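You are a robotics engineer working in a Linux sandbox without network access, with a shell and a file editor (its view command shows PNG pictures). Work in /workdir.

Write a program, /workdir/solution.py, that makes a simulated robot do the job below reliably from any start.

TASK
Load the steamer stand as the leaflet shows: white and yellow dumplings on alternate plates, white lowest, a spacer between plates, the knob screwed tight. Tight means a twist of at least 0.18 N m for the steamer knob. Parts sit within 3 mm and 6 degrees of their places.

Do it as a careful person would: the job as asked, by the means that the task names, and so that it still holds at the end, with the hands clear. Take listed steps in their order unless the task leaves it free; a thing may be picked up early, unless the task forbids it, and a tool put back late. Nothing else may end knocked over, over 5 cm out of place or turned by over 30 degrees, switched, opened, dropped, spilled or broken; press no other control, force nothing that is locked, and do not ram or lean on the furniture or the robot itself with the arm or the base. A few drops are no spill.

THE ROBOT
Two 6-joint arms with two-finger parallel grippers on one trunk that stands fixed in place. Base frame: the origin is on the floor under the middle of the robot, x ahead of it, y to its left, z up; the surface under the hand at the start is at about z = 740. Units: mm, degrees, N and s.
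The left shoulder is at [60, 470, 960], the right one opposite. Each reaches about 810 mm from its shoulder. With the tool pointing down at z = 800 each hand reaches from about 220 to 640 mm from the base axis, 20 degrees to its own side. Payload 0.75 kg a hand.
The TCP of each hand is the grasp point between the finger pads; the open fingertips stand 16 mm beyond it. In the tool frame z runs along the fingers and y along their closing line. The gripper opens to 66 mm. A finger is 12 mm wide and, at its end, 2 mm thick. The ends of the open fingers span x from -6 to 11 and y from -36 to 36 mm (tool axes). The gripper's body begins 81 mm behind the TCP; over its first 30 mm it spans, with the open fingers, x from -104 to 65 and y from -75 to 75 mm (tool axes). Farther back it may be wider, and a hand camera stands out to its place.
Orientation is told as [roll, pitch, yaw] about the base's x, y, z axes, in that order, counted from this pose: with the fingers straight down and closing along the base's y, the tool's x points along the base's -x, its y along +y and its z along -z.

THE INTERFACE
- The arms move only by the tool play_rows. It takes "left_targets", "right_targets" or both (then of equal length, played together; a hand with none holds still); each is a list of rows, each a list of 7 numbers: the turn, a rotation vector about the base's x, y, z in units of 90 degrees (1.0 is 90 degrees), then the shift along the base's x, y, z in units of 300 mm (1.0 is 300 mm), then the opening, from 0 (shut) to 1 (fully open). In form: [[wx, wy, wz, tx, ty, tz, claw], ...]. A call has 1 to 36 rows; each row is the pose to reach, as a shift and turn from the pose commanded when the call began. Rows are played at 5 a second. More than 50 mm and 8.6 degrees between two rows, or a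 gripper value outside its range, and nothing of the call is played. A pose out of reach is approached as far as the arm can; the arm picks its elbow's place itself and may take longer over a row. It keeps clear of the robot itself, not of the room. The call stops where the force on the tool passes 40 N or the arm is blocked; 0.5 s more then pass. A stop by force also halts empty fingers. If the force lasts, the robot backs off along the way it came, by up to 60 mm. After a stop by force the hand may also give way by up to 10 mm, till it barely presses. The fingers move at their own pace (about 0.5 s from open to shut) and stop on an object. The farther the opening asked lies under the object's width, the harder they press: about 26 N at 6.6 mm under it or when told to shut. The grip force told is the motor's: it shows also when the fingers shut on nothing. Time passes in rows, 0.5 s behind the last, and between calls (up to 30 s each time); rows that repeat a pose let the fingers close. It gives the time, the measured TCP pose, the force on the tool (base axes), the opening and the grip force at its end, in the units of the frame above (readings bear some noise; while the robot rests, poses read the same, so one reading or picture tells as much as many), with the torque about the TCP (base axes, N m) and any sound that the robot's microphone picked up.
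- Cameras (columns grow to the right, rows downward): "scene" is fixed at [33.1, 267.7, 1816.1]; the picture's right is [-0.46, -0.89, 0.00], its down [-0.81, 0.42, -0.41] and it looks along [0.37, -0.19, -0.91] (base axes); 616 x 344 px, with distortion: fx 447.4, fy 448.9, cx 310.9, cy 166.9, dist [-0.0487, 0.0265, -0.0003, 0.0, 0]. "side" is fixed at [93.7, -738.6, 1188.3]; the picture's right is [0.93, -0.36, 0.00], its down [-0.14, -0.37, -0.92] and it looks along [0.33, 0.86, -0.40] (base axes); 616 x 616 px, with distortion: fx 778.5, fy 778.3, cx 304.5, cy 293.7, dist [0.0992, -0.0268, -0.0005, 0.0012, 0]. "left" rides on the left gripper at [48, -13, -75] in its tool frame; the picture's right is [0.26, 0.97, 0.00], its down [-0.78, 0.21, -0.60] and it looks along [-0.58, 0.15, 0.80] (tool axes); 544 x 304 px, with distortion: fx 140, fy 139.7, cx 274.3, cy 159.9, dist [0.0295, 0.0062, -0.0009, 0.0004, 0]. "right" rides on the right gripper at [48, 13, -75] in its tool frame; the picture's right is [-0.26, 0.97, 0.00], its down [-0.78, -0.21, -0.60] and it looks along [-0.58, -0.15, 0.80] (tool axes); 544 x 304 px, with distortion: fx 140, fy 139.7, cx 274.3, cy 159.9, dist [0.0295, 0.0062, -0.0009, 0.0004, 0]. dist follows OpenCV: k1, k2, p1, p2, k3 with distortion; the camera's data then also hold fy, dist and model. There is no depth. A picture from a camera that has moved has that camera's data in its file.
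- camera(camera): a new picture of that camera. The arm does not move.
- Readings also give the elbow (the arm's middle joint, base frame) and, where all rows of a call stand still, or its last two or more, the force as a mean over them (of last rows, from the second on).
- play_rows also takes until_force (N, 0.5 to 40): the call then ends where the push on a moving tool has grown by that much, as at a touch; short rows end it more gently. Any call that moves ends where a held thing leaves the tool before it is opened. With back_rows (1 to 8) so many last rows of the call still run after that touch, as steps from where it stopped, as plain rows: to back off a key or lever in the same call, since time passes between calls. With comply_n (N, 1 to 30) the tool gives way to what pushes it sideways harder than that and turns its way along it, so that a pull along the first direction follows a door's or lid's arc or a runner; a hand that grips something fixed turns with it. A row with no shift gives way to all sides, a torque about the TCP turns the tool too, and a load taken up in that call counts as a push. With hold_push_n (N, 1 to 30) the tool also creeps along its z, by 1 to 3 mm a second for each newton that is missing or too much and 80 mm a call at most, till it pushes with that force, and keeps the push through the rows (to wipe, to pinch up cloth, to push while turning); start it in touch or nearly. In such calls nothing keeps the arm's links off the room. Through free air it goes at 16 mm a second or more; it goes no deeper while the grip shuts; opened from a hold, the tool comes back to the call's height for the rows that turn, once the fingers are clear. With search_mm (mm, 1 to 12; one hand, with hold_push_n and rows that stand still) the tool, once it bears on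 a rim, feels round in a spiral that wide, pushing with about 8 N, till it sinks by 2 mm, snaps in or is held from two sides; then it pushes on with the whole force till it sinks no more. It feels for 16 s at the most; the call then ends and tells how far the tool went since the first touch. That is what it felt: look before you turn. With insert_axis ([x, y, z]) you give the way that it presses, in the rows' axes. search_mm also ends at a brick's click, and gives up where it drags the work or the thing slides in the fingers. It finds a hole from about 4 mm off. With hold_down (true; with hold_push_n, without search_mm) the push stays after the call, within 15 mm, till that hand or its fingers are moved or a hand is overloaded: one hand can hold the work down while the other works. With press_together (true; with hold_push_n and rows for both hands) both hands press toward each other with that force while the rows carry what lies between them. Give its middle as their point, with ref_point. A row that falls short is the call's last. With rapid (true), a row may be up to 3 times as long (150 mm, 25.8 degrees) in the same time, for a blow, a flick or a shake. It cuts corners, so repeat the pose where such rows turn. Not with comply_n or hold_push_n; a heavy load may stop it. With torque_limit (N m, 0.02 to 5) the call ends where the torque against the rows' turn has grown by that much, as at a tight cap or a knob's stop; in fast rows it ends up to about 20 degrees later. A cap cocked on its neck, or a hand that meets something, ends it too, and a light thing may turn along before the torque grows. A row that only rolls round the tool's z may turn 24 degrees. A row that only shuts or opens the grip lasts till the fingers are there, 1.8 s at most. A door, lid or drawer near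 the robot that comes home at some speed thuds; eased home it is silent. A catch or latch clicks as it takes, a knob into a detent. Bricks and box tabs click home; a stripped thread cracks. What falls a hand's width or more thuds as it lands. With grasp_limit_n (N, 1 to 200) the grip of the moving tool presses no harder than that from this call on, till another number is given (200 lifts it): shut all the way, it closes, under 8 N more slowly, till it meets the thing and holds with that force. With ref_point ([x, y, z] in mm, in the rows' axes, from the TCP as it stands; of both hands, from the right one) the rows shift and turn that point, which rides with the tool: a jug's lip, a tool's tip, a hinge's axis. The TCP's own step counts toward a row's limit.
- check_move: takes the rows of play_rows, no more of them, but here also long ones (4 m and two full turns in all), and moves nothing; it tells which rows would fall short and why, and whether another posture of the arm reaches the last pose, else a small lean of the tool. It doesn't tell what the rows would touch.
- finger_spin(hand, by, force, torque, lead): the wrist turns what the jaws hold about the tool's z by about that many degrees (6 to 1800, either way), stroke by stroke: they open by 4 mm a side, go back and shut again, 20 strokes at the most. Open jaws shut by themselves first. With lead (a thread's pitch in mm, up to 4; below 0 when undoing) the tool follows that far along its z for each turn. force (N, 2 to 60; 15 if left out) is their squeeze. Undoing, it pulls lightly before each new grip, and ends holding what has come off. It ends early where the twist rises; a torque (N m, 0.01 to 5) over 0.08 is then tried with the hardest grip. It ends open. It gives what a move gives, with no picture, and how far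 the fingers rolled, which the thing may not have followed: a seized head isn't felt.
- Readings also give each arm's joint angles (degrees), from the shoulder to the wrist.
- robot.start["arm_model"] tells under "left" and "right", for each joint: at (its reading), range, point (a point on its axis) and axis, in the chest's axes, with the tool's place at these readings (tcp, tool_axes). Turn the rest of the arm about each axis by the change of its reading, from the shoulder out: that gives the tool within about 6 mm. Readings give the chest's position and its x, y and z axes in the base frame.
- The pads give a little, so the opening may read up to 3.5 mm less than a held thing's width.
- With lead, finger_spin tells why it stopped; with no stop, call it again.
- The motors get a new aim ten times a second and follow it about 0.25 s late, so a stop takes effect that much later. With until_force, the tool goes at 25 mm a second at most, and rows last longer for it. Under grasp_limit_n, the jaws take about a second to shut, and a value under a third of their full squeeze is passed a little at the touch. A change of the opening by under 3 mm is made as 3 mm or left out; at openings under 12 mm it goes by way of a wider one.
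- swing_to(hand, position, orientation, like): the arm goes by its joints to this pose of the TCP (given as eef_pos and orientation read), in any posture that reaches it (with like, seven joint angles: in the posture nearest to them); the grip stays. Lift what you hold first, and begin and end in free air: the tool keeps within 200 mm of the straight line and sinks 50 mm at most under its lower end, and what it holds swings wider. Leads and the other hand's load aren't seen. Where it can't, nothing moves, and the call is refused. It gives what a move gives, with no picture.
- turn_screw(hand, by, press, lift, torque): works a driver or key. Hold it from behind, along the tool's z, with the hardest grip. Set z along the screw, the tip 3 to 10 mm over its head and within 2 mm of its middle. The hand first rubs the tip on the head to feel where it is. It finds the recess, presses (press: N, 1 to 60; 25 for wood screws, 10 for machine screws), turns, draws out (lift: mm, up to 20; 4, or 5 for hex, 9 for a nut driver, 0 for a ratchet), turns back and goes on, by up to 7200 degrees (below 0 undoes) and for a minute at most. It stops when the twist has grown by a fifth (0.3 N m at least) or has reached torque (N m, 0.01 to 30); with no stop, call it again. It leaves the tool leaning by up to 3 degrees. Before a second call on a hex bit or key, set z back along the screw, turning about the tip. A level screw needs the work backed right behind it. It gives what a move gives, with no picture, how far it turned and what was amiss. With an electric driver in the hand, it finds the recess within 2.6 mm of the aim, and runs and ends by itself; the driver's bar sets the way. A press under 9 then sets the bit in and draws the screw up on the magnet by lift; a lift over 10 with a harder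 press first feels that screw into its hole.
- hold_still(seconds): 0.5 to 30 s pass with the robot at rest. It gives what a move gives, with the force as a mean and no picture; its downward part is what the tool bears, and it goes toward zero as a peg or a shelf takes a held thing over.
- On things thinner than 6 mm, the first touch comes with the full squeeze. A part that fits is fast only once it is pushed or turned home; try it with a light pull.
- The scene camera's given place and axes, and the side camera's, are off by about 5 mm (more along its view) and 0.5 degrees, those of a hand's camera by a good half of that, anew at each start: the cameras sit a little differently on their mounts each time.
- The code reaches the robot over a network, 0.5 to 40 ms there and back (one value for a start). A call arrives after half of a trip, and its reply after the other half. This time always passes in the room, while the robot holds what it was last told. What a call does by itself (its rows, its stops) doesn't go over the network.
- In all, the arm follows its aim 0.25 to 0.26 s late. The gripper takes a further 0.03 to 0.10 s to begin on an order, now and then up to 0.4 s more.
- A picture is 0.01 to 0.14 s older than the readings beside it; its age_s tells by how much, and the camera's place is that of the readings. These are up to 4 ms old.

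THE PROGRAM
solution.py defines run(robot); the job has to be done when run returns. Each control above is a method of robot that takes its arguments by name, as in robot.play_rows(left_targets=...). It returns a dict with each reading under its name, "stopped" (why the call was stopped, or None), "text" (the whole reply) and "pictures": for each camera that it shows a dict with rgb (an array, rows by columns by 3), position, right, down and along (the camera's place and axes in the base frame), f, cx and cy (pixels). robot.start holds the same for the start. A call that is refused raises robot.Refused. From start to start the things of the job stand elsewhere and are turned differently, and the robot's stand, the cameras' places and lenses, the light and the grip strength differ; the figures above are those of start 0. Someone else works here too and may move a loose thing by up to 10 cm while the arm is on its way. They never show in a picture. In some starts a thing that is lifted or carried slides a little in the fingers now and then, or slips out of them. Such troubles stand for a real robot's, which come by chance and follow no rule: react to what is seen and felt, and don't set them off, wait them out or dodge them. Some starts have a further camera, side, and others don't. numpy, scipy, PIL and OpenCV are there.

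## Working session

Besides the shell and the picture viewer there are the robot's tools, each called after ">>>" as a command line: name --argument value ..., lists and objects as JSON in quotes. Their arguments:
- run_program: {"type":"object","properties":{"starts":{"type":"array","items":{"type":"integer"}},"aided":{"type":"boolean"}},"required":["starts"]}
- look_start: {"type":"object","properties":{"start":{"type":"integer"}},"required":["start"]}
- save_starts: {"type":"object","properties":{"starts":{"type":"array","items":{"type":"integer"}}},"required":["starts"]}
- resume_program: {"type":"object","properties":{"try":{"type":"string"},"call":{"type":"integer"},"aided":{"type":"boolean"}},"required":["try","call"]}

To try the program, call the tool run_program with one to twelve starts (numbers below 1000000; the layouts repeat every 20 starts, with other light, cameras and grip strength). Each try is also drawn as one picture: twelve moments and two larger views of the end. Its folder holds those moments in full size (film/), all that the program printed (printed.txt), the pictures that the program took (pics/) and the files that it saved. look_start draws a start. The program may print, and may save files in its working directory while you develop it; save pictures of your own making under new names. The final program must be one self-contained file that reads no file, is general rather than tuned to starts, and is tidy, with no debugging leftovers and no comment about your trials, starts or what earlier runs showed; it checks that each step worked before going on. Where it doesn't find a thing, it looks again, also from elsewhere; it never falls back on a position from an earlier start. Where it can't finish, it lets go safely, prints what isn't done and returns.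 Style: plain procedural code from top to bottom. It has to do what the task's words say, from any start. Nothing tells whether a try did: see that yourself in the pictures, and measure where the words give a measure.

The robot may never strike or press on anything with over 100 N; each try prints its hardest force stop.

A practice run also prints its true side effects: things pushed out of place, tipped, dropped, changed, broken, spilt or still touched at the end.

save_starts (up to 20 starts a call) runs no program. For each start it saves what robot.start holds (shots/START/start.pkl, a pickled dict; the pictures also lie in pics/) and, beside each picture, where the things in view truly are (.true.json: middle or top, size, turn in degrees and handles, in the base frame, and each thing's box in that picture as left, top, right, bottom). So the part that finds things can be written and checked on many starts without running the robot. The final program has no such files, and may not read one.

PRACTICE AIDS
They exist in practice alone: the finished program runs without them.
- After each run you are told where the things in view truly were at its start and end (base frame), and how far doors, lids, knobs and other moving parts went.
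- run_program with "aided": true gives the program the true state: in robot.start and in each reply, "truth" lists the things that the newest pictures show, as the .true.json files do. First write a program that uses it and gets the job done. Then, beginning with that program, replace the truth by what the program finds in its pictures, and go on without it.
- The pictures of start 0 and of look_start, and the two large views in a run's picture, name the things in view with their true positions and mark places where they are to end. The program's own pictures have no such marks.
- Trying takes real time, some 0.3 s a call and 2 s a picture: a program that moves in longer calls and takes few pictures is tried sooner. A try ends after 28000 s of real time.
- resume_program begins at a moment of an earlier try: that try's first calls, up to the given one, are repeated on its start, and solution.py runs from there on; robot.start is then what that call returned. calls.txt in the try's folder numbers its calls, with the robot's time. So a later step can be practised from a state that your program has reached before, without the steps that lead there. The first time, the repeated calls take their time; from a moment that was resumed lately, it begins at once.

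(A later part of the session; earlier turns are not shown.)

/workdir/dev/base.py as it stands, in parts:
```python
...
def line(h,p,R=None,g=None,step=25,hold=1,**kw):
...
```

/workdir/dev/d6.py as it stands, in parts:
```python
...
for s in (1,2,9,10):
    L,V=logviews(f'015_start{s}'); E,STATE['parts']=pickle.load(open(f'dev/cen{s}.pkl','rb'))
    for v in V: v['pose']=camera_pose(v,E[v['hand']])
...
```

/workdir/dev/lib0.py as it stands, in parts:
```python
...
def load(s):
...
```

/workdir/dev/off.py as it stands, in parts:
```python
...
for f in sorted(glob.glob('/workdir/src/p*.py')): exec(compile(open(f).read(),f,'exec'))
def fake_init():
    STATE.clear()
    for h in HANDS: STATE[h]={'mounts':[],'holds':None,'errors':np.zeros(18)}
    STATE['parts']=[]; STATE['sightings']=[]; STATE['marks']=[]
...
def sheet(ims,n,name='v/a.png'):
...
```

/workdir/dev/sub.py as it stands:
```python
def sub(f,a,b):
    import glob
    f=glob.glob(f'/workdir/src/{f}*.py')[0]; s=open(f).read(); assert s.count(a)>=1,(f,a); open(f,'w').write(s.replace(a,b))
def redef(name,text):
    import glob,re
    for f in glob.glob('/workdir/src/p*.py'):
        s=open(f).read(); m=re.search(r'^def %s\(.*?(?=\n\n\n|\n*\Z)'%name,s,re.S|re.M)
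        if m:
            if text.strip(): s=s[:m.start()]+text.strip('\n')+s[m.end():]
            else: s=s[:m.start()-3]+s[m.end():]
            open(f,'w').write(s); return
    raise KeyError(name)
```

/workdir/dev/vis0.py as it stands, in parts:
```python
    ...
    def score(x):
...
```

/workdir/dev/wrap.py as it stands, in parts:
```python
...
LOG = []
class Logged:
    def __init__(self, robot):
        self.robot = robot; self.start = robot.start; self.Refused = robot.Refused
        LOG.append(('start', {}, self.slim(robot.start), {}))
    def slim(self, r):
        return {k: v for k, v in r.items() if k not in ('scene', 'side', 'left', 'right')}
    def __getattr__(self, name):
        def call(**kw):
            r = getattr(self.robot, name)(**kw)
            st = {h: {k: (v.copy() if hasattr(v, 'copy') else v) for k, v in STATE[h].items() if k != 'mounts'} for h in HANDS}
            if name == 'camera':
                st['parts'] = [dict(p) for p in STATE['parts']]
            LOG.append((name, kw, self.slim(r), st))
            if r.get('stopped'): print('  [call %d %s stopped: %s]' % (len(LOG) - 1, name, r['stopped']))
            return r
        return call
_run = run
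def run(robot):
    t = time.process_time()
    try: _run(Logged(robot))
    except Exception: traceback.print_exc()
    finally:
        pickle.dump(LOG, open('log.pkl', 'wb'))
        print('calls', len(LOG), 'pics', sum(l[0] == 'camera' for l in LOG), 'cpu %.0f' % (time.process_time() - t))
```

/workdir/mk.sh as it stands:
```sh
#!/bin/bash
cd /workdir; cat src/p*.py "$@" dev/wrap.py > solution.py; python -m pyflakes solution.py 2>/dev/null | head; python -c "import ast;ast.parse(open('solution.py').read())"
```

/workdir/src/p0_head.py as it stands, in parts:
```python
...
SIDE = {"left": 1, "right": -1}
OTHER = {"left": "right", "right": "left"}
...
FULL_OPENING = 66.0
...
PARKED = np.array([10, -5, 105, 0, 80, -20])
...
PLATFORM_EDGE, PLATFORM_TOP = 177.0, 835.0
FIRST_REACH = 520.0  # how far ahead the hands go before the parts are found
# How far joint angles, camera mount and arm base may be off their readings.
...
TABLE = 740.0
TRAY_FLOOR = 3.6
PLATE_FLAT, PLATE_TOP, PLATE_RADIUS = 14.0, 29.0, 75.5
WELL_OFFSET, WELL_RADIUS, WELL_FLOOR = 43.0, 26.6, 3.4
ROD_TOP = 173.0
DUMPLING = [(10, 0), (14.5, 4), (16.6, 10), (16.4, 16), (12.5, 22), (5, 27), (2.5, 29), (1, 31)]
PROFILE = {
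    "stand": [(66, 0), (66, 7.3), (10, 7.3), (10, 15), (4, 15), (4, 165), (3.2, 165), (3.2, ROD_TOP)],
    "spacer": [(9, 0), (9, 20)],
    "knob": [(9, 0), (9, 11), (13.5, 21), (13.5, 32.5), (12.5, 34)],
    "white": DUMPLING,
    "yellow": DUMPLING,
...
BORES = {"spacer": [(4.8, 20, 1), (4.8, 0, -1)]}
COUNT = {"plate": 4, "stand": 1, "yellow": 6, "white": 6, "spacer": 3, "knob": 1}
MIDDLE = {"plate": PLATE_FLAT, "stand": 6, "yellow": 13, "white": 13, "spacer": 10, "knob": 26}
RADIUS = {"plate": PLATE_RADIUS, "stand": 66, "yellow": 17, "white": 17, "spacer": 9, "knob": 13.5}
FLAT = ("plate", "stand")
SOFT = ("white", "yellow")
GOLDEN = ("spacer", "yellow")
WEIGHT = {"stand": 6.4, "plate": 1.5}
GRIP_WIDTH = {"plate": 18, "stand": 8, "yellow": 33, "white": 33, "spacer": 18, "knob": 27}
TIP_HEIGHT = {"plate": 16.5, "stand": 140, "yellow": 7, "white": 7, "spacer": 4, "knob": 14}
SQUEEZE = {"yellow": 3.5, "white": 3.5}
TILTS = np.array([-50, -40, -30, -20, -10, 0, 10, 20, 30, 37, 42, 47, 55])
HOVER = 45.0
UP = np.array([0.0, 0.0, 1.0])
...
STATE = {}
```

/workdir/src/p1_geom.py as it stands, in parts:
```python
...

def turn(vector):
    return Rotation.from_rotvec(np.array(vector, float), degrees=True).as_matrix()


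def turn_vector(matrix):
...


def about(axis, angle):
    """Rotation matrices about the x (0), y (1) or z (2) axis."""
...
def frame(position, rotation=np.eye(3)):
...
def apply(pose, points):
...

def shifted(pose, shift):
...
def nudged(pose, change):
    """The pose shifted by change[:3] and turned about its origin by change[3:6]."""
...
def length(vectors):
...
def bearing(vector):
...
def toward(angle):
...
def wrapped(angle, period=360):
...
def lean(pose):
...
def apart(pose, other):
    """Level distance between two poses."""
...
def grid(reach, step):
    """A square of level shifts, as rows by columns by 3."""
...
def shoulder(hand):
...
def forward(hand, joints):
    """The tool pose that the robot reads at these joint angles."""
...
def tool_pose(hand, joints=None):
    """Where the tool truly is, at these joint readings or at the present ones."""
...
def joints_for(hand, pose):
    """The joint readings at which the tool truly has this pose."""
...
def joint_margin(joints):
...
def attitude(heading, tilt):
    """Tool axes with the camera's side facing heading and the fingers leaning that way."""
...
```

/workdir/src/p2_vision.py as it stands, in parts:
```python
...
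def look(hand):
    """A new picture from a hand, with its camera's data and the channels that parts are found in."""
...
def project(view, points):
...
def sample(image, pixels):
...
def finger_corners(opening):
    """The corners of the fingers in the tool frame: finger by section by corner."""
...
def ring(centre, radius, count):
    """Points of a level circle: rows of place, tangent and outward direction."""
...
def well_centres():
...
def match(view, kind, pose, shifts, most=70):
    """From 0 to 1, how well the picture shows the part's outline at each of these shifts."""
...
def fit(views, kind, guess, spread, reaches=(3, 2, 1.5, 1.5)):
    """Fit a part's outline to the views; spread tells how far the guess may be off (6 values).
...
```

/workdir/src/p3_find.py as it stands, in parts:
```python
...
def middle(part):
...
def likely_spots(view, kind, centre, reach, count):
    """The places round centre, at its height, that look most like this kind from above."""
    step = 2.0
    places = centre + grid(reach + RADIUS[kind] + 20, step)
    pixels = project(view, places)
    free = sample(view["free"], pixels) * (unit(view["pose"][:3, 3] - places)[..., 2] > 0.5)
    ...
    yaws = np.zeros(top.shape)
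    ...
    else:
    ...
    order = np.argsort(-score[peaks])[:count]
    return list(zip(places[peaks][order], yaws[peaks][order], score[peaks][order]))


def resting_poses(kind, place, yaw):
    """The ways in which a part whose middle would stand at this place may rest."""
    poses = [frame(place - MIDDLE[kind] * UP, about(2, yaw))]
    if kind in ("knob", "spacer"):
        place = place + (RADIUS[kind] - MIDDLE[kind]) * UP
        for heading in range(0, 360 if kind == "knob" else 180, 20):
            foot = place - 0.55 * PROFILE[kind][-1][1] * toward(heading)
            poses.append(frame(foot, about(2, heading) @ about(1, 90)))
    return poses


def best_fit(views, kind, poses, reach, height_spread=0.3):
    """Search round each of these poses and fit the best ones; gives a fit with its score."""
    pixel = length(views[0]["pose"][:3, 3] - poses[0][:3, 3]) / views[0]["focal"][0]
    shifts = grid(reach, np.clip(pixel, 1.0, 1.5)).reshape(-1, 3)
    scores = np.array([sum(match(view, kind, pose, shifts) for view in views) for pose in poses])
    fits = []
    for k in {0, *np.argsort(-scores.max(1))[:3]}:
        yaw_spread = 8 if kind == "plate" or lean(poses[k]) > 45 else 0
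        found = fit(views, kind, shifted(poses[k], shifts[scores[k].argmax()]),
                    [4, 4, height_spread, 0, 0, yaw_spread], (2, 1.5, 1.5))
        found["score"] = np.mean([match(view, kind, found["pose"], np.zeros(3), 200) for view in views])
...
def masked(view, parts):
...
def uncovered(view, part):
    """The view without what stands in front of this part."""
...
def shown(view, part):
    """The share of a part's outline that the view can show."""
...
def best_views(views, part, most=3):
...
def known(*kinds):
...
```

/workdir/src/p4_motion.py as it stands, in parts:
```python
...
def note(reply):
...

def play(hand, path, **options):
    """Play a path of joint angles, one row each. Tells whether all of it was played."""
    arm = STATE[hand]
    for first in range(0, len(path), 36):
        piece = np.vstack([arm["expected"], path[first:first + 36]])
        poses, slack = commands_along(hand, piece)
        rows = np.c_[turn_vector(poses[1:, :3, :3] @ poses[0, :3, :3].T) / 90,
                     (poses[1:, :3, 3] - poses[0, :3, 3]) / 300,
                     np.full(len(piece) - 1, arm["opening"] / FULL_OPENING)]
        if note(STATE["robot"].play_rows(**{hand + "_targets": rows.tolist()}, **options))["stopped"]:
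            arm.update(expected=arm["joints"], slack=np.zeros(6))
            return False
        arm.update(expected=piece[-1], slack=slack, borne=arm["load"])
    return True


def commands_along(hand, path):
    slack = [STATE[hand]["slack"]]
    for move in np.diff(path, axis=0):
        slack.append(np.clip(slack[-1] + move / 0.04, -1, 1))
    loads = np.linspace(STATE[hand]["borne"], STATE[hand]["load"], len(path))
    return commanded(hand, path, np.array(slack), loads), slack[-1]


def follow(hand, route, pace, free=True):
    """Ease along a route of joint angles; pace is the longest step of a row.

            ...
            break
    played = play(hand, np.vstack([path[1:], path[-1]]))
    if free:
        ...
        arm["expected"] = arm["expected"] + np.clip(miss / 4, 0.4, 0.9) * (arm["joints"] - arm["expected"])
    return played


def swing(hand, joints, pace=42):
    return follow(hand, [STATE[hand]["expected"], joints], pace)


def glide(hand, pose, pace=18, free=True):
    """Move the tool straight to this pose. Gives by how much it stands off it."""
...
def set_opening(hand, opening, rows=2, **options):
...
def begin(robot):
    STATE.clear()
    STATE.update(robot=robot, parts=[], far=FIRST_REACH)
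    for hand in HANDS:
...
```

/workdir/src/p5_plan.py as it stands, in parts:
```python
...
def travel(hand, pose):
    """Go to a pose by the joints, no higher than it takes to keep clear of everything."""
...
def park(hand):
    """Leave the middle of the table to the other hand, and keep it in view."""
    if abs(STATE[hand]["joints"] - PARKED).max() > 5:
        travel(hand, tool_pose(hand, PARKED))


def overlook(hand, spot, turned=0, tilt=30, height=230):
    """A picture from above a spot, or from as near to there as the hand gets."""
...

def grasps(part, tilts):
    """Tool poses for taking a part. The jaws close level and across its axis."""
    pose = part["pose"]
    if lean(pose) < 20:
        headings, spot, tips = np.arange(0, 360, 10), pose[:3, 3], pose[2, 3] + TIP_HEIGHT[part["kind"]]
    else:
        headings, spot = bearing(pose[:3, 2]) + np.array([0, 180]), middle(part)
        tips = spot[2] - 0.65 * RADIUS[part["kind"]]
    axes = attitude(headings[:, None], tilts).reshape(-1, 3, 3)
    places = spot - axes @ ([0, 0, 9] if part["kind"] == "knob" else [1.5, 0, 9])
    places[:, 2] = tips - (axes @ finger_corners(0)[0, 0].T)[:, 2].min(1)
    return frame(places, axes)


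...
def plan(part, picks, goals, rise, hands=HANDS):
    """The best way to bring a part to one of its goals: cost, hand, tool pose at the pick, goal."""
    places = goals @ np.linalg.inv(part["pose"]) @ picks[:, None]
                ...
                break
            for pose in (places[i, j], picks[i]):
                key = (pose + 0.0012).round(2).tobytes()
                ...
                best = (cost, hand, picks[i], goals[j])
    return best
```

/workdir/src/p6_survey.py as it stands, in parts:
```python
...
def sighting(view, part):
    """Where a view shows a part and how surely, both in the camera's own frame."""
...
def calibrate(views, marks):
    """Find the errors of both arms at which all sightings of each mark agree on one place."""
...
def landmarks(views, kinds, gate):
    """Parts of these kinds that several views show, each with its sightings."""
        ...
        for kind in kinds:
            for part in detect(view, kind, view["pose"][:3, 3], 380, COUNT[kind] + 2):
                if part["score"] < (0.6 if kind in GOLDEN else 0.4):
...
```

View /workdir/v/a.png

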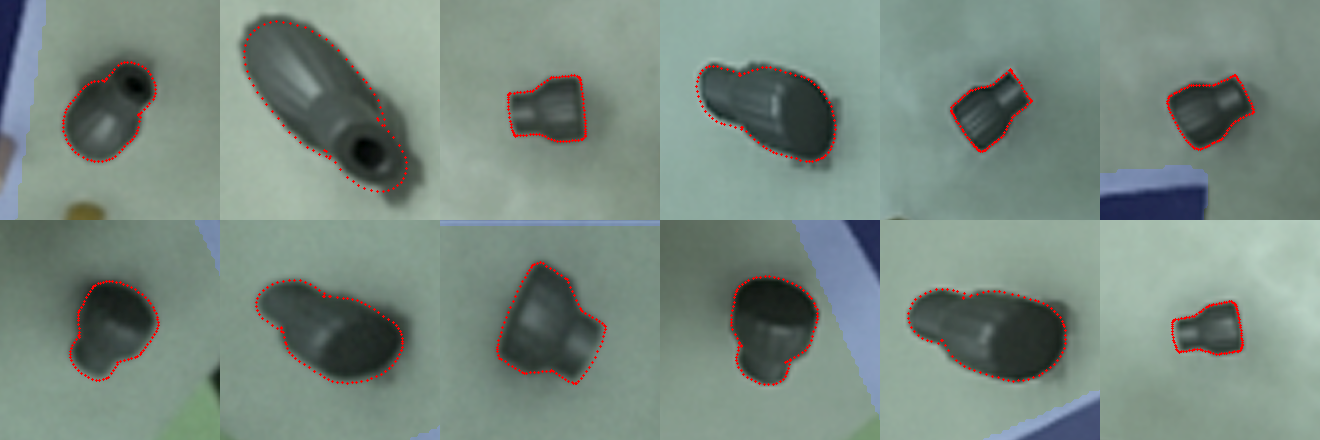

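```bash
cd /workdir && python - <<'E'
import sys; sys.path.insert(0,'dev')
from sub import *
sub('p0','ROD_TOP = 173.0','''ROD_TOP = 173.0
FIRST_SEAT, PITCH, KNOB_SEAT = 9.3, 42.0, 170.0
FILLINGS = ("white", "yellow", "white", "yellow")
STAGGER = 60.0
TIGHT = 0.18  # N m''')
sub('p0','"yellow": 7, "white": 7','"yellow": 7.5, "white": 7.5')
sub('p0','COUNT = {"plate": 4, "stand": 1, "yellow": 6, "white": 6, "spacer": 3, "knob": 1}','COUNT = {"plate": 4, "stand": 1, "yellow": 6, "knob": 1, "spacer": 3, "white": 6}')
sub('p0','HOVER = 45.0','''YAWS = np.arange(0, 360, 10)
HOVER = 45.0
KNOB_GRIP, KNOB_PRESS, STROKE_END = 195.0, 9.0, 155.0
# Views over a hand's half of the table: x, y, turn of the hand and its tilt.
SWEEP = [(400, 60, 20, 30), (380, 200, 70, 30), (380, 380, 120, 15), (380, 200, 180, 0),
         (350, 30, 230, 15), (400, 100, 290, 30), (430, 350, 340, 30)]''')
sub('p1','''def turn(vector):''','''def require(condition, complaint):
    if not condition:
        raise RuntimeError(complaint)


def turn(vector):''')
redef('play','''
def play(hand, path, **options):
    """Play a path of joint angles, one row each."""
    arm = STATE[hand]
    for first in range(0, len(path), 36):
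        piece = np.vstack([arm["expected"], path[first:first + 36]])
        poses, slack = commands_along(hand, piece)
        rows = np.c_[turn_vector(poses[1:, :3, :3] @ poses[0, :3, :3].T) / 90,
                     (poses[1:, :3, 3] - poses[0, :3, 3]) / 300,
                     np.full(len(piece) - 1, arm["opening"] / FULL_OPENING)]
        reply = note(STATE["robot"].play_rows(**{hand + "_targets": rows.tolist()}, **options))
        arm.update(expected=piece[-1], slack=slack, borne=arm["load"])
        if reply["stopped"]:
            arm.update(expected=arm["joints"], slack=np.zeros(6))
        part = arm["holds"]
        if part:
            part["pose"] = tool_pose(hand) @ arm["grip"]
            if arm["width"] < 0.55 * GRIP_WIDTH[part["kind"]]:
                arm.update(holds=None, load=0.0)
                forget(part)
                raise RuntimeError(f"the {NAME[part['kind']]} slipped out of the fingers")
        require(not reply["stopped"], reply["stopped"])
    return reply
''')
sub('p4','    played = play(','    play('); sub('p4','    return played\n',''); sub('p4','    return follow(hand, [','    follow(hand, [')
redef('descend','''
def descend(hand, pose, heights, tolerance=1.3):
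    """Come down on a pose in stages, each of which corrects the one before."""
    for height in heights:
        for _ in range(4):
            miss = glide(hand, shifted(pose, height * UP))
            if length(miss * [1, 1, 0.6]) < tolerance + 0.15 * (height - heights[-1]):
                break
        require(length(miss) < 5, "the hand is held up on its way down")


def roll(hand, angle):
    """Turn the tool about its own axis, clockwise as it looks. Gives the twist against it."""
    for share in np.full(int(abs(angle) / 165) + 1, angle / (int(abs(angle) / 165) + 1)):
        steps = np.linspace(0, share, int(abs(share) / 22) + 3)[1:]
        reply = play(hand, STATE[hand]["expected"] - SIDE[hand] * np.outer(steps, np.eye(6)[5]))
    return -forward(hand, STATE[hand]["joints"])[:3, 2] @ reply[hand + "_ft_torque"]
''')
sub('p0','MIDDLE =','NAME = {**dict(zip(COUNT, COUNT)), "white": "white dumpling", "yellow": "yellow dumpling"}\nMIDDLE =')
sub('p4','STATE.update(robot=robot, parts=[], far=FIRST_REACH)','STATE.update(robot=robot, parts=[], far=FIRST_REACH, twists=[], screwed=0.0)')
sub('p5','''    if abs(STATE[hand]["joints"] - PARKED).max() > 5:
''','''    if abs(STATE[hand]["joints"] - PARKED).max() > 5:
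        STATE[hand]["opening"] = FULL_OPENING
''')
redef('grasps','''
def grasps(part, tilts):
    """Tool poses for taking a part. The jaws close level and across its axis."""
    kind, pose, spot = part["kind"], part["pose"], middle(part)
    if abs(pose[2, 2]) > 0.97:
        headings, tips = YAWS, max(spot[2] + TIP_HEIGHT[kind] - MIDDLE[kind], TABLE + 4)
    else:
        headings, tips = bearing(pose[:3, 2]) + np.array([0, 180]), spot[2] + 4 - RADIUS[kind]
    axes = attitude(headings[:, None], tilts).reshape(-1, 3, 3)
    places = spot - axes @ [0 if kind == "knob" else 2, 0, 9]
    places[:, 2] = tips - (axes @ finger_corners(0)[0, 0].T)[:, 2].min(1)
    return frame(places, axes)
''')
redef('resting_poses','''
def resting_poses(kind, place, yaw):
    """The ways in which a part whose middle would stand at this place may rest."""
    foot = place - MIDDLE[kind] * UP
    poses = [frame(foot, about(2, yaw))]
    if kind == "knob":
        poses.append(frame(foot + PROFILE[kind][-1][1] * UP, about(1, 180)))
    if kind in ("knob", "spacer"):
        for heading in range(0, 360 if kind == "knob" else 180, 20):
            end = foot + RADIUS[kind] * UP - 0.55 * PROFILE[kind][-1][1] * toward(heading)
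            poses.append(frame(end, about(2, heading) @ about(1, 90)))
    return poses


def right_colour(view, part):
    patch = project(view, middle(part) + grid(6, 3))
    grey = sample(view["grey"], patch).mean()
    golden = sample(view["gold"], patch).mean() > 0.17 * (grey + 40)
    dark = grey < 0.55 * np.median(view["grey"][::4, ::4][view["free"][::4, ::4] > 0])
    return golden == (part["kind"] in GOLDEN) and not (dark and part["kind"] == "white")
''')
redef('detect','''
def detect(view, kind, floor=TABLE):
    """Parts of one kind that rest at about this height below the camera."""
    floor = max(floor, TABLE + TRAY_FLOOR * (kind in SOFT))
    centre = np.r_[view["pose"][:2, 3], floor + MIDDLE[kind]]
    parts = []
    for place, yaw in likely_spots(view, kind, centre, 350, COUNT[kind] + 2):
        found = best_fit([view], kind, resting_poses(kind, place, yaw), 9 if kind == "knob" else 6)
        if found["score"] > 0.35 and right_colour(view, found):
            parts.append(dict(found, place=place, sight=middle(found) - view["pose"][:3, 3]))
    return parts
''')
sub('p3',', yaws[peaks][order], score[peaks][order]))',', yaws[peaks][order]))')
redef('overlap','''
def forget(part):
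    STATE["parts"] = [other for other in STATE["parts"] if other is not part]


def placed(*kinds):
    return sorted((part for part in known(*kinds) if part["placed"]), key=lambda part: part["pose"][2, 3])


def deck():
    """The topmost plate on the stand, or the stand while it is bare."""
    return (known("stand") + placed("plate"))[-1]


def next_seat(kind, yaws):
    """Where the next part of this kind comes to rest on the rod."""
    level = FIRST_SEAT + PITCH * len(placed(kind))
    height = {"plate": level, "spacer": level + PLATE_TOP, "knob": KNOB_SEAT}[kind]
    return frame(np.r_[deck()["pose"][:2, 3], TABLE + height], about(2, yaws))


def overlap(part, other):
    if (part["kind"] in FLAT) != (other["kind"] in FLAT):
        return apart(part["pose"], other["pose"]) < 15
    return length(middle(part) - middle(other)) < 0.8 * (RADIUS[part["kind"]] + RADIUS[other["kind"]])
''')
redef('find','''
def find(views, kind, strayed=False):
    """Add missing parts of this kind, as far as two or more views agree on them.

    A part that has strayed is also sought on top of the others.
    """
    covers = [part for part in STATE["parts"] if not (strayed and part["kind"] in FLAT)]
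    floors = [TABLE, TABLE + 14, deck()["pose"][2, 3] + 8] if strayed else [TABLE]
    candidates = [part for view in views for floor in floors for part in detect(masked(view, covers), kind, floor)]
    tried, fits = [], []
    for part in sorted(candidates, key=lambda part: -part["score"]):
        if any(length(middle(part) - middle(other)) < 7 for other in tried):
            continue
        tried.append(part)
        chosen = best_views(views, part, 4)
        if len(chosen) > 1:
            places = [part["place"] + part["sight"] * rise / part["sight"][2] for rise in (0, -6, 6)[:1 + 2 * strayed]]
            poses = [pose for place in places for pose in resting_poses(kind, place, bearing(part["pose"][:3, 0]))]
            fits.append(best_fit(chosen, kind, poses, 7, 4 if strayed else 0.3))
    fits.sort(key=lambda part: -part["score"])
    print("  find", kind, ' '.join('(%d,%d,%d)%.2f%s'%(*middle(p),p['score'],'L'*int(lean(p['pose'])>20)) for p in fits[:COUNT[kind]+2]))  # DEBUG
    for part in fits:
        if missing(kind) and part["score"] > 0.45 and not any(overlap(part, other) for other in STATE["parts"]):
            STATE["parts"].append({"kind": kind, "pose": part["pose"], "placed": False})


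def missing(kind):
    return COUNT[kind] - len(known(kind))


def locate(part, views, reach=8):
    """Measure a resting part anew; all that is on the stand moves with its top plate."""
    yaws = [0, -5, 5, -10, 10, -15, 15, -20, 20] if part["kind"] == "plate" else [0]
    views = [uncovered(view, part) for view in views]
    found = best_fit(views, part["kind"], part["pose"] @ frame([0, 0, 0], about(2, yaws)), reach)
    print("  locate", len(LOG) - 1, views[0]["hand"], part["kind"], found["pose"][:3, 3], (found["pose"] - part["pose"])[:2, 3], "yaw %.1f score %.2f share %.2f" % (bearing(found["pose"][:3, 0]), found["score"], found["share"]))  # DEBUG
    if found["score"] + 0.3 * found["share"] < 0.53 or part["kind"] in SOFT and not right_colour(views[0], found):
        return False
    shift = (found["pose"] - part["pose"])[:3, 3] * [1, 1, 0]
    moved = known("stand") + placed(*COUNT) if part["placed"] and part is deck() else [part]
    for other in moved:
        other["pose"] = shifted(other["pose"], shift)
    part["pose"][:3, :3] = found["pose"][:3, :3]
    return True
''')
sub('p6','detect(view, kind, view["pose"][:3, 3], 380, COUNT[kind] + 2)','detect(view, kind)')
E
cat >> src/p6_survey.py <<'E'


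def sweep(ahead=0):
    return [overlook(hand, (x + ahead, SIDE[hand] * y), turned, tilt)
            for hand in HANDS for x, y, turned, tilt in SWEEP]


def nearer_hand(spot):
    return min(HANDS, key=lambda hand: length(spot[:2] - shoulder(hand)[:2]))


def survey():
    """Calibrate both arms, first from high up and then close to the parts, and find every part."""
    STATE["parts"] = []
    views = sweep()
    calibrate(views, landmarks(views, FLAT, 60))
    marks = landmarks(views, (*FLAT, "yellow"), 20)
    calibrate(views, marks)
    for kind in (*FLAT, "yellow"):
        find(views, kind)
        require(known(kind), f"no {NAME[kind]} is in sight")
    STATE["far"] = max(part["pose"][0, 3] for part in STATE["parts"]) + 60
    stand = middle(deck())
    close = []
    for kind in ("yellow", "plate"):
        centre = np.mean([middle(part) for part in known(kind)], axis=0)
        hand = nearer_hand(centre)
        close += [overlook(hand, stand, 340, 35, 215), overlook(hand, centre, 340, 30, 150),
                  overlook(hand, centre - [50, 0, 0], 180, 0, 130), overlook(hand, centre - [90, 0, 0], 40, 30, 120),
                  overlook(hand, stand - [150, 0, 0], 90, 10, 210)]
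    views = close + views
    for part in STATE["parts"]:
        clear = [uncovered(view, part) for view in views if shown(view, part) > 0.5]
        fits = [(view, best_fit([view], part["kind"], [part["pose"]], 3)) for view in clear]
        part["sightings"] = [sighting(view, found) for view, found in fits if found["score"] > 0.45]
    calibrate(views, STATE["parts"])
    print(*[STATE[h]["errors"].round(1) for h in HANDS], sep="\n")  # DEBUG
    for kind in filter(missing, COUNT):
        find(close, kind)
    for kind in filter(missing, COUNT):
        find(views, kind)
        require(not missing(kind), f"a {NAME[kind]} is not in sight")
    STATE["far"] = max(part["pose"][0, 3] for part in STATE["parts"]) + 60
    places = np.float32([middle(part)[:2] for part in known(*SOFT)])
    centre, size, angle = cv2.minAreaRect(places)
    STATE["tray"] = cv2.boxPoints((centre, np.add(size, 2 * TRAY_MARGIN), angle))
    rims = [ring(middle(part), RADIUS[part["kind"]], 16)[:, 0, :2] for part in STATE["parts"]]
    STATE["table"] = cv2.convexHull(np.float32(np.vstack(rims + [STATE["tray"]])))


def review(views):
    """Bring what is known about the parts up to date with these views."""
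    for part in list(STATE["parts"]):
        chosen = best_views(views, part)
        if not part["placed"] and part["kind"] != "stand" and len(chosen) > 1 and not locate(part, chosen):
            forget(part)
    for kind in filter(missing, ("plate", "spacer", "knob") * len(known("stand"))):
        seats = next_seat(kind, np.arange(0, 120, 5) if kind == "plate" else [0])
        chosen = best_views(views, {"kind": kind, "pose": seats[0]})
        found = chosen and best_fit(chosen, kind, seats, 3)
        print("  on the rod?", kind, found and found["score"])  # DEBUG
        if found and found["score"] > 0.45:
            STATE["parts"].append({"kind": kind, "pose": found["pose"], "placed": True})
    if known("stand") and best_views(views, deck()) and not locate(deck(), best_views(views, deck())):
        follow_stand(views)
    for kind in filter(missing, COUNT):
        find(views, kind)
    for kind in filter(missing, COUNT if known("stand") else ()):
        find(views, kind, strayed=True)


def follow_stand(views):
    """Find the stand again after it has been shifted with all that is on it."""
    top = deck()
    found = [part for view in views for part in detect(view, top["kind"], top["pose"][2, 3])
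             if apart(part["pose"], top["pose"]) < 130]
    require(found, "the stand is not in sight")
    pose = max(found, key=lambda part: part["score"])["pose"]
    change = pose @ np.linalg.inv(top["pose"])
    for part in known("stand") + placed(*COUNT):
        part["pose"] = shifted(change, -change[2, 3] * UP) @ part["pose"]


def search(spot):
    """Look round a spot from several sides, and over the whole table if something stays missing."""
    hand = nearer_hand(spot)
    views = [overlook(OTHER[hand], spot, 330, 30, 215)]
    for x, y, turned, tilt in ((-30, -70, 330, 30), (0, 70, 270, 25), (-60, 0, 180, 0)):
        views.append(overlook(hand, spot + [x, SIDE[hand] * y, 0], turned, tilt, 170))
    review(views)
    if any(map(missing, COUNT)):
        review(views + sweep(STATE["far"] - FIRST_REACH - 60))
E
sed -i 's/^TRAY_FLOOR = 3.6/TRAY_FLOOR, TRAY_MARGIN = 3.6, 40.0/' src/p0_head.py
cat > src/p7_skills.py <<'E'


# ---------------------------------------------------------- handling parts

def gauge(hand, view):
    """Measure how the held part sits in the fingers."""
    arm = STATE[hand]
    kind, grip = arm["holds"]["kind"], arm["grip"]
    local = dict(view, pose=np.linalg.inv(tool_pose(hand, view["joints"])) @ view["pose"])
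    shifts = grid(9, 1.5).reshape(-1, 3)[:, [0, 2, 1]]
    angles = (0, -5, 5, -10, 10) if kind == "plate" else (0,)
    poses = [frame([0, 0, 0], about(1, pitch)) @ grip @ frame([0, 0, 0], about(2, yaw))
             for pitch in angles for yaw in angles]
    scores = np.array([match(local, kind, pose, shifts) for pose in poses]) - 0.02 * length(shifts)
    i, j = np.unravel_index(scores.argmax(), scores.shape)
    spread = [3, 3, 3, 4, 4, 4] if kind == "plate" else [2, 1, 2, 0.5, 0.5 if kind in SOFT else 3, 0.5]
    fits = [fit([local], kind, guess, spread, (4, 3, 2, 1.5)) for guess in (grip, shifted(poses[i], shifts[j]))]
    found = fits[int(fits[1]["share"] > fits[0]["share"] + 0.1)]
    print("  gauge", len(LOG) - 1, found["pose"][:3, 3] - grip[:3, 3], turn_vector(found["pose"][:3, :3] @ grip[:3, :3].T), "share %.2f %.2f" % (fits[0]["share"], fits[1]["share"]), "width", arm["width"])  # DEBUG
    if found["share"] > 0.4:
        arm["grip"] = found["pose"]
    arm["holds"]["pose"] = tool_pose(hand) @ arm["grip"]


def seize(part, goals, rise, tilts=TILTS, hands=HANDS):
    """Shut a hand on a part so that it can be brought to one of these goals. Gives that hand."""
    kind = part["kind"]
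    STATE["busy"] = part
    for _ in range(3):
        hand, grasp, _ = plan(part, grasps(part, tilts), goals, rise, hands)
        require(hand, f"no hand gets at the {NAME[kind]}")
        print("== take", kind, len(LOG), hand, "head %.0f tilt %.0f" % (bearing(np.cross(UP, grasp[:3, 1])), np.degrees(np.arcsin(grasp[2, 0]))))  # DEBUG
        arm, before = STATE[hand], part["pose"]
        park(OTHER[hand])
        arm["opening"] = GRIP_WIDTH[kind] + 14
        travel(hand, shifted(grasp, HOVER * UP))
        require(locate(part, [look(hand)]), f"the {NAME[kind]} is not where it was")
        grasp = part["pose"] @ np.linalg.inv(before) @ grasp
        if apart(before, part["pose"]) < 5:
            break
    descend(hand, grasp, (22, 8, 0))
    set_opening(hand, 0, 3, grasp_limit_n=SQUEEZE.get(kind, 200))
    print("  width", arm["width"])  # DEBUG
    require(0.72 < arm["width"] / GRIP_WIDTH[kind] < 1.15, f"the fingers missed the {NAME[kind]}")
    grip = np.linalg.inv(tool_pose(hand)) @ part["pose"]
    grip[1, 3] -= apply(grip, MIDDLE[kind] * UP)[1]
    arm.update(holds=part, grip=grip)
    return hand


def take(part, goals, rise, tilts=TILTS, hands=HANDS):
    hand = seize(part, goals, rise, tilts, hands)
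    part["placed"] = False
    STATE[hand]["load"] = WEIGHT.get(part["kind"], 0.0)
    glide(hand, shifted(tool_pose(hand), HOVER * UP))
    gauge(hand, look(hand))
    return hand


def holding_at(hand, goal):
    """The tool pose at which the held part has this pose."""
    return goal @ np.linalg.inv(STATE[hand]["grip"])


def carry(hand, goals, rise):
    """Bring the held part over the best of its goals. Gives that goal and the view from there."""
    part = STATE[hand]["holds"]
    goal = plan(part, tool_pose(hand)[None], goals, rise, [hand])[2]
    require(goal is not None, f"the {NAME[part['kind']]} sits too badly in the fingers")
    travel(hand, shifted(holding_at(hand, goal), rise * UP))
    view = look(hand)
    gauge(hand, view)
    return goal, view


def aim(goal, view):
    """A goal on the stand, corrected by where this view shows the stand."""
    before = deck()["pose"]
    require(locate(deck(), [view]), "the stand is not where it was")
    return deck()["pose"] @ np.linalg.inv(before) @ goal


def let_go(hand, goal, rise):
    arm = STATE[hand]
    part = arm["holds"]
    part["pose"] = goal
    arm.update(holds=None, load=0.0)
    set_opening(hand, GRIP_WIDTH[part["kind"]] + (5 if part["kind"] in SOFT else 12), 3)
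    glide(hand, shifted(tool_pose(hand), rise * UP), 25)


def set_down(hand, goal):
    """Lower the held part onto its goal, let it go and see where it has come to rest."""
    arm = STATE[hand]
    part, place = arm["holds"], holding_at(hand, goal)
    descend(hand, place, (20, 6), 0.9)
    arm["load"] = 0.0
    miss = glide(hand, place, 4, free=False)
    print("  set down", miss)  # DEBUG
    let_go(hand, goal, HOVER)
    view = look(hand)
    require(locate(part, [view]), f"the {NAME[part['kind']]} did not stay where it was put")
    return view


def free_spots(part, keep_clear=()):
    """Places on the bare table with room round this part, the nearest first."""
    spots = (np.r_[middle(part)[:2], TABLE] + grid(400, 10)).reshape(-1, 3)
    radius = RADIUS[part["kind"]]
    room = np.minimum(-inside(STATE["tray"], spots), inside(STATE["table"], spots)) - radius + 15
    for other in [*STATE["parts"], *keep_clear]:
        if other is not part:
            extent = PLATE_RADIUS + 15 if other["kind"] == "stand" else RADIUS[other["kind"]]
            room = np.minimum(room, length((spots - middle(other))[:, :2]) - radius - extent)
    reach = np.max([length((spots - shoulder(hand))[:, :2]) for hand in HANDS], axis=0)
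    costs = length(spots - middle(part)) + 12 * np.maximum(35 - room, 0) + 2 * np.maximum(reach - 640, 0)
    return spots[room > 10][np.argsort(costs[room > 10])]


def inside(polygon, spots):
    return np.array([cv2.pointPolygonTest(polygon, (float(x), float(y)), True) for x, y, _ in spots])


def move(part, spots, attitudes):
    """Put a part down at the first of these spots to which a hand can bring it."""
    for spot in spots[:120:15]:
        goals = frame(spot, attitudes)
        if plan(part, grasps(part, TILTS), goals, HOVER)[0]:
            hand = take(part, goals, HOVER)
            set_down(hand, carry(hand, goals, HOVER)[0])
            return True
    return False


def stand_up(part, keep_clear=()):
    """Set a small part upright on a free spot, laying it down anew first where one grip won't do."""
    STATE["busy"] = part
    for _ in range(3):
        spots = free_spots(part, keep_clear)
        if move(part, spots, about(2, YAWS)):
            return
        away = bearing(shoulder(nearer_hand(spots[0])) - spots[0]) + np.arange(-40, 41, 20)
        lying = about(2, away)[:, None] @ about(1, 90) @ about(2, YAWS)
        move(part, spots + RADIUS[part["kind"]] * UP, lying.reshape(-1, 3, 3))
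    raise RuntimeError(f"the {NAME[part['kind']]} could not be set upright")


def ready(kind, goals, rise, tilts=TILTS, hands=HANDS):
    """The loose part of this kind nearest to the goals, upright and where it can be taken."""
    loose = [part for part in known(kind) if not part["placed"]]
    require(loose, f"no {NAME[kind]} is in sight")
    loose.sort(key=lambda part: apart(part["pose"], goals[0]))
    for part in loose:
        if lean(part["pose"]) > 20:
            stand_up(part)
        if plan(part, grasps(part, tilts), goals, rise, hands)[0]:
            return part
    spots = free_spots(loose[0])
    near = length((spots - shoulder(nearer_hand(goals[0, :3, 3])))[:, :2]) < UPRIGHT_REACH
    move(loose[0], spots[near], about(2, YAWS))
    return loose[0]


def thread(hand, goal):
    """Lower the held part over the rod to its seat, feeling round for the rod if need be."""
    part = STATE[hand]["holds"]
    entry = TABLE + ROD_TOP - goal[2, 3]
    for aside in [np.zeros(3), np.zeros(3), *(1.6 * toward(np.arange(0, 720, 144)))]:
        place = holding_at(hand, shifted(goal, aside))
        descend(hand, place, (entry + 12, entry + 5), 0.7)
        misses = (glide(hand, shifted(place, (entry - depth) * UP), 4, free=False) for depth in (7, 17))
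        misses = (print("  in", miss) or miss for miss in misses)  # DEBUG
        if all(miss[2] < 4.5 for miss in misses):
            break
        glide(hand, shifted(place, (entry + 16) * UP))
        gauge(hand, look(hand))
    else:
        raise RuntimeError(f"the {part['kind']} does not go onto the rod")
    place = holding_at(hand, goal)
    for height in np.linspace(entry - 17, 6, int(entry / 50) + 2)[1:]:
        require(glide(hand, shifted(place, height * UP), 10)[2] < 5, f"the {part['kind']} jams on the rod")
    miss = glide(hand, place, 4, free=False)
    print("  seat", miss)  # DEBUG
    require(miss[2] < 4, f"the {part['kind']} does not reach its seat")
    part["placed"] = True
    let_go(hand, goal, entry + 30)
E
cat > src/p8_job.py <<'E'


# ----------------------------------------------------------------- the job

def stand_spot():
    """The nearest place for the stand at which both hands can load it and one can turn the knob."""
    stand = deck()
    spots = (np.r_[middle(stand)[:2], TABLE] + grid(250, 5)).reshape(-1, 3)
    reaches = [length((spots - shoulder(hand))[:, :2]) for hand in HANDS]
    excess = [np.min(reaches, 0) - UPRIGHT_REACH, np.max(reaches, 0) - LEANING_REACH,
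              RADIUS["stand"] - inside(STATE["table"], spots), PLATE_RADIUS + 8 + inside(STATE["tray"], spots)]
    costs = length(spots - middle(stand))
    costs += 120 * (reaches[HANDS.index(nearer_hand(STATE["tray"].mean(0)))] > UPRIGHT_REACH)
    for part in known("plate", "spacer", "knob"):
        distance = length((spots - middle(part))[:, :2])
        if part["kind"] == "plate":
            excess.append(2 * PLATE_RADIUS + 15 - distance)
        else:
            costs += 60 * (distance < STAND_ROOM)
    return spots[(costs + 30 * np.maximum(excess, 0).sum(0)).argmin()]


def draw_stand_near():
    require(known("stand"), "the stand is not in sight")
    stand, spot = deck(), stand_spot()
    print("stand spot", spot, middle(stand))  # DEBUG
    planned = {"kind": "stand", "pose": frame(spot)}
    for part in known("spacer", "knob"):
        if length((middle(part) - spot)[:2]) < STAND_ROOM or lean(part["pose"]) > 20:
            stand_up(part, [planned])
    if apart(stand["pose"], planned["pose"]) > 6:
        require(move(stand, [spot], stand["pose"][None, :3, :3]), "no hand gets at the stand")


def stagger_error(plate):
    """By how much a plate on the stand has to turn to stand crosswise to the one below it."""
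    plates = placed("plate")
    wanted = bearing(plates[0]["pose"][:3, 0]) + STAGGER * (len(plates) - 1)
    return wrapped(wanted - bearing(plate["pose"][:3, 0]), 2 * STAGGER)


def square_plate():
    """Turn the top plate by its hub until its wells lie between those of the plate below."""
    plate = deck()
    for _ in range(3):
        if abs(stagger_error(plate)) < 2:
            return
        print("stagger", stagger_error(plate))  # DEBUG
        goal = nudged(plate["pose"], np.eye(6)[5] * stagger_error(plate))
        hand = seize(plate, goal[None], HOVER)
        glide(hand, holding_at(hand, goal), 4, free=False)
        let_go(hand, goal, TABLE + ROD_TOP + 30 - goal[2, 3])
        aim(goal, look(hand))
    require(abs(stagger_error(plate)) < 3, "the plate does not stay turned as it should")


def add_plate(level):
    if len(placed("plate")) == level:
        yaws = YAWS
        if level:
            yaws = bearing(placed("plate")[0]["pose"][:3, 0]) + STAGGER * (level + np.array([0, 2, 4]))
        goals = next_seat("plate", yaws)
        rise = TABLE + ROD_TOP + 18 - goals[0, 2, 3]
        plate = ready("plate", goals, rise)
        # A held plate hides the stand, so the hand measures it beforehand and the other one keeps watch.
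        hand, grasp, goal = plan(plate, grasps(plate, TILTS), goals, rise)
        park(OTHER[hand])
        travel(hand, shifted(goal @ np.linalg.inv(plate["pose"]) @ grasp, rise * UP))
        aim(goal, look(hand))
        goals = next_seat("plate", yaws)
        take(plate, goals, rise, hands=[hand])
        goal = carry(hand, goals, rise)[0]
        require(apart(aim(goal, look(OTHER[hand])), goal) < 6, "the stand is not where it was")
        thread(hand, goal)
        aim(goal, look(hand))
    square_plate()


def add_spacer(level):
    if len(placed("spacer")) == level:
        goals = next_seat("spacer", YAWS)
        rise = TABLE + ROD_TOP + 18 - goals[0, 2, 3]
        hand = take(ready("spacer", goals, rise), goals, rise)
        thread(hand, aim(*carry(hand, goals, rise)))
        aim(goals[0], look(hand))


def well_seats(well):
    return frame(apply(deck()["pose"], well + WELL_FLOOR * UP), about(2, YAWS))


def in_well(part, well, tolerance):
    return length(middle(part) - apply(well_seats(well)[0], MIDDLE[part["kind"]] * UP)) < tolerance


def add_dumpling(kind, well):
    for tolerance in (1.8, 1.8, 1.8, 2.2, 2.6):
        seated = [part for part in known(kind) if in_well(part, well, tolerance)]
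        if seated:
            seated[0]["placed"] = True
            return
        dumpling = ready(kind, well_seats(well), HOVER)
        hand = take(dumpling, well_seats(well), HOVER)
        goal = aim(*carry(hand, well_seats(well), HOVER))
        goal = aim(goal, set_down(hand, goal))
        print("  off by", (dumpling["pose"] - goal)[:2, 3])  # DEBUG
    raise RuntimeError("the dumpling does not stay in the middle of its well")


def over_knob(hand, height):
    """The upright tool pose on the rod's axis from which a stroke begins."""
    joints = joints_for(hand, frame(np.r_[deck()["pose"][:2, 3], TABLE + height], attitude(0, 0)))
    joints[5] = SIDE[hand] * STROKE_END
    return tool_pose(hand, joints)


def stroke_left(hand):
    return SIDE[hand] * STATE[hand]["joints"][5] + STROKE_END


def press(hand, force):
    """Bear down on what the hand grips, so that the stand stays flat and still."""
    STATE[hand]["load"] = -force
    glide(hand, shifted(tool_pose(hand, STATE[hand]["expected"]), (-0.5 if force else 0.5) * UP), free=False)


def start_knob():
    """Set the knob on the rod and turn it until its thread holds against a light pull."""
    if placed("knob"):
        return
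    hand = nearer_hand(middle(deck()))
    arm, goals, upright = STATE[hand], next_seat("knob", YAWS), np.zeros(1)
    knob = ready("knob", goals, 18, upright, [hand])
    take(knob, goals, 18, upright, [hand])
    for aside in [np.zeros(3), *(1.5 * toward(np.arange(0, 720, 144)))]:
        travel(hand, over_knob(hand, KNOB_GRIP + 28))
        view = look(hand)
        gauge(hand, view)
        require(length(arm["grip"][:2, 3]) < 3.5 and lean(arm["grip"]) > 174, "the knob sits askew in the fingers")
        aim(goals[0], view)
        place = over_knob(hand, KNOB_GRIP)
        place = shifted(place, (next_seat("knob", 0) - place @ arm["grip"])[:3, 3] + aside)
        descend(hand, place, (15, 8), 0.7)
        miss = glide(hand, shifted(place, -3 * UP), 3, free=False)
        print("  knob on", miss, arm["grip"][:3, 3])  # DEBUG
        press(hand, 4)
        print("  pressed", (tool_pose(hand) - place)[:3, 3])  # DEBUG
        roll(hand, stroke_left(hand))
        lowest = tool_pose(hand)
        print("  rolled", (tool_pose(hand) - place)[:3, 3])  # DEBUG
        arm["load"] = 0.0
        miss = glide(hand, shifted(lowest, 7 * UP), 4, free=False)
        print("  pull", miss)  # DEBUG
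        if miss[2] < -3.5:
            glide(hand, lowest, 4, free=False)
            knob.update(pose=next_seat("knob", 0), placed=True)
            arm["holds"] = None
            set_opening(hand, GRIP_WIDTH["knob"] + 16)
            return
    raise RuntimeError("the knob does not take the thread")


def grip_knob(hand):
    STATE[hand]["opening"] = GRIP_WIDTH["knob"] + 16
    if apart(tool_pose(hand), deck()["pose"]) < 8 and lean(tool_pose(hand)) > 176:
        glide(hand, shifted(tool_pose(hand), 18 * UP))
        roll(hand, stroke_left(hand) - 2 * STROKE_END)
    else:
        park(OTHER[hand])
        travel(hand, over_knob(hand, KNOB_GRIP + 35))
    aim(np.eye(4), look(hand))
    descend(hand, over_knob(hand, KNOB_GRIP), (8, 0), 0.8)
    set_opening(hand, 0, 2, grasp_limit_n=200)
    require(abs(STATE[hand]["width"] - GRIP_WIDTH["knob"]) < 4, "the fingers missed the knob")


def tighten_knob():
    """Screw the knob down stroke by stroke, in small steps once the twist rises.

    The twist counts from what the wrist and the free thread take by themselves.
    """
    hand = nearer_hand(middle(deck()))
    STATE["busy"] = deck()
    twist = 0.0
    for _ in range(16):
        grip_knob(hand)
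        press(hand, KNOB_PRESS)
        rising = [0.0]
        while stroke_left(hand) > 12 and len(rising) - np.argmax(rising) < 4:
            step = 12 if twist > 0.08 else 35 if STATE["screwed"] > 1200 else 105
            step = min(step, stroke_left(hand))
            STATE["twists"].append(roll(hand, step))
            STATE["screwed"] += step
            twist = STATE["twists"][-1] - np.median(STATE["twists"][:15])
            print("  screwed %.0f %.2f %.2f" % (STATE["screwed"], STATE["twists"][-1], twist), tool_pose(hand)[:3, 3], LOG[-1][2][hand + "_contact_force"], STATE[hand]["width"])  # DEBUG
            if twist > 0.08:
                rising.append(twist)
            if min(rising[-2:]) > TIGHT + 0.01:
                break
        press(hand, 0)
        set_opening(hand, GRIP_WIDTH["knob"] + 16)
        if min(rising[-2:]) > TIGHT + 0.01:
            return
    raise RuntimeError("the knob does not come tight")


def withdraw():
    """Put down whatever is held and bring both hands up clear of the work."""
    for hand in HANDS:
        arm = STATE[hand]
        part = arm["holds"]
        if part and part["placed"]:
            arm["holds"] = part = None
        arm["load"] = WEIGHT.get(part["kind"], 0.0) if part else 0.0
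        if not part and arm["opening"] == 0:
            set_opening(hand, arm["width"] + 12)
        pose = tool_pose(hand)
        heights = np.arange(TABLE + ROD_TOP + 60 - pose[2, 3], 0, -10)
        above = [pose for pose in shifted(pose, np.outer(heights, UP)) if joint_margin(joints_for(hand, pose)) > -3]
        if above:
            glide(hand, above[0])
        if part:
            for spot in free_spots(part)[:120:15]:
                goals = frame(spot, about(2, YAWS))
                if plan(part, tool_pose(hand)[None], goals, HOVER, [hand])[0]:
                    set_down(hand, carry(hand, goals, HOVER)[0])
                    break


def persist(step, arguments):
    """Do a step; after a mishap, look at how things stand and take it up from there."""
    for attempt in range(6):
        try:
            if attempt:
                withdraw()
            if attempt and step is not survey:
                search(middle(STATE["busy"]))
            if known("stand"):
                STATE["busy"] = deck()
            step(*arguments)
            return True
        except (RuntimeError, STATE["robot"].Refused) as mishap:
            print(f"Mishap: {mishap}.")
    return False


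def run(robot):
    begin(robot)
    steps = [("find the parts", survey), ("bring the stand within reach", draw_stand_near)]
    for level, filling in enumerate(FILLINGS):
        steps.append((f"put on plate {level + 1}", add_plate, level))
        if level < COUNT["spacer"]:
            steps.append((f"put a spacer on plate {level + 1}", add_spacer, level))
        for well in well_centres():
            steps.append((f"put a {NAME[filling]} on plate {level + 1}", add_dumpling, filling, well))
        steps.append((f"check the turn of plate {level + 1}", square_plate))
    steps += [("put on the knob", start_knob), ("screw the knob tight", tighten_knob)]
    while steps and persist(steps[0][1], steps[0][2:]):
        steps.pop(0)
    withdraw()
    for hand in HANDS:
        park(hand)
    print("Not done: " + "; ".join(step[0] for step in steps) if steps else "The steamer is loaded.")
E
python - <<'E'
import sys; sys.path.insert(0,'dev')
from sub import *
sub('p5','its goals: cost, hand, tool pose at the pick, goal.','its goals: hand, tool pose at the pick and goal.')
sub('p5','    return best\n','    return best[1:]\n')
sub('p0','FIRST_REACH =','UPRIGHT_REACH, LEANING_REACH = 550.0, 690.0  # from the shoulder, at the height of the rod\'s top\nFIRST_REACH =')
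sub('p5','''            for pose in (places[i, j], picks[i]):''','''            for pose in (places[i, j], picks[i])[:1 if STATE[hand]["holds"] else 2]:''')
s=open('dev/wrap.py').read()
s=s.replace("st['parts'] = [dict(p) for p in STATE['parts']]","st['parts'] = [small(p) for p in STATE['parts']]")
s=s.replace("if name == 'camera':","for h in HANDS: st[h]['holds'] = st[h]['holds'] and small(st[h]['holds'])\n            if name == 'camera':")
s=s.replace("class Logged:","def small(p): return {'kind': p['kind'], 'pose': p['pose'].copy(), 'placed': p.get('placed')}\nclass Logged:")
s=s.replace("    try: _run(Logged(robot))\n    except Exception: traceback.print_exc()\n    finally:\n","""    import io, sys, contextlib
    buf = io.StringIO()
    try:
        with contextlib.redirect_stdout(buf): _run(Logged(robot))
    except Exception: traceback.print_exc(limit=-4, file=sys.stdout); traceback.print_exc(file=buf)
    finally:
        open('trace.txt', 'w').write(buf.getvalue())
        print(*[l[:110] for l in buf.getvalue().splitlines() if l[:1].isupper()][-8:], sep='\\n')
""")
open('dev/wrap.py','w').write(s)
E
sed -i 's/^def fake_init/LOG=[]\ndef fake_init/' dev/off.py
./mk.sh; cat > dev/d7.py <<'E'
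from off import *
import time
ims=[]
for s in (1,2,9,10,11,17,4,6):
    L=pickle.load(open(f'runs/015_start{s}/log.pkl','rb')); begin(types.SimpleNamespace(start=L[0][2])); E,STATE['parts']=pickle.load(open(f'dev/cen{s}.pkl','rb'))
    for h in HANDS: STATE[h]['errors']=E[h]
    src=open('src/p6_survey.py').read(); i=src.rindex('    STATE["far"] = max'); j=src.index('def review'); import textwrap; exec(textwrap.dedent(src[i:j]))
    t=time.time(); sp=stand_spot(); print(s,middle(deck())[:2].round(),sp[:2].round(),[round(length((sp-shoulder(h))[:2])) for h in HANDS],end=' ')
    im=np.full((330,330,3),255,np.uint8); u=lambda p:(int(165-p[1]/2.5),int(330-(p[0]-50)/2.5))
    for P in (STATE['tray'],STATE['table'][:,0]): cv2.polylines(im,[np.array([u(p) for p in P])],True,(0,0,255))
    for p in STATE['parts']: cv2.circle(im,u(middle(p)),int(RADIUS[p['kind']]/2.5),(0,0,0))
    cv2.circle(im,u(sp),30,(255,0,0))
    for p in known('spacer','knob'):
        if length((middle(p)-sp)[:2])<STAND_ROOM or lean(p['pose'])>20:
            f=free_spots(p,[{'kind':'stand','pose':frame(sp)}]); cv2.line(im,u(middle(p)),u(f[0]),(0,160,0),2)
            h,g,goal=plan(p,grasps(p,TILTS),frame(f[0],about(2,YAWS)),HOVER); print(p['kind'],h,h and np.degrees(np.arcsin(g[2,0])).round(),end=' '); p['pose']=frame(f[0])
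    h,g,goal=plan(deck(),grasps(deck(),TILTS),frame(sp)[None],HOVER); print('stand',h,h and np.degrees(np.arcsin(g[2,0])).round(),'%.1fs'%(time.time()-t))
    ims.append(im)
sheet(ims,4)
E
sed -i 's/^HOVER = 45.0/HOVER = 45.0\nSTAND_ROOM = 112.0/' src/p0_head.py; python dev/d7.py
```

```text
1 [465.  17.] [425. -58.] [642, 550] knob right 30.0 stand left 30.0 0.5s
2 [512.  -0.] [417. -55.] [635, 547] knob right 30.0 spacer right 20.0 stand right 30.0 0.6s
9 [418. -37.] [418. -57.] [637, 546] knob right 47.0 stand right 20.0 0.2s
10 [572.  61.] [457.  91.] [549, 688] knob right 30.0 spacer left 37.0 spacer left 30.0 stand left 30.0 0.6s
11 [ 509. -148.] [459. -93.] [690, 549] spacer right 30.0 stand right 20.0 0.2s
17 [566. -16.] [416. -51.] [631, 550] knob right 30.0 spacer left 20.0 spacer left 20.0 spacer right 30.0 stand right 37.0 0.7s
4 [450. -58.] [440. -73.] [663, 550] stand right 20.0 0.1s
6 [550. -43.] [455. -88.] [683, 550] knob right 30.0 spacer left 30.0 stand right 30.0 0.4s
```

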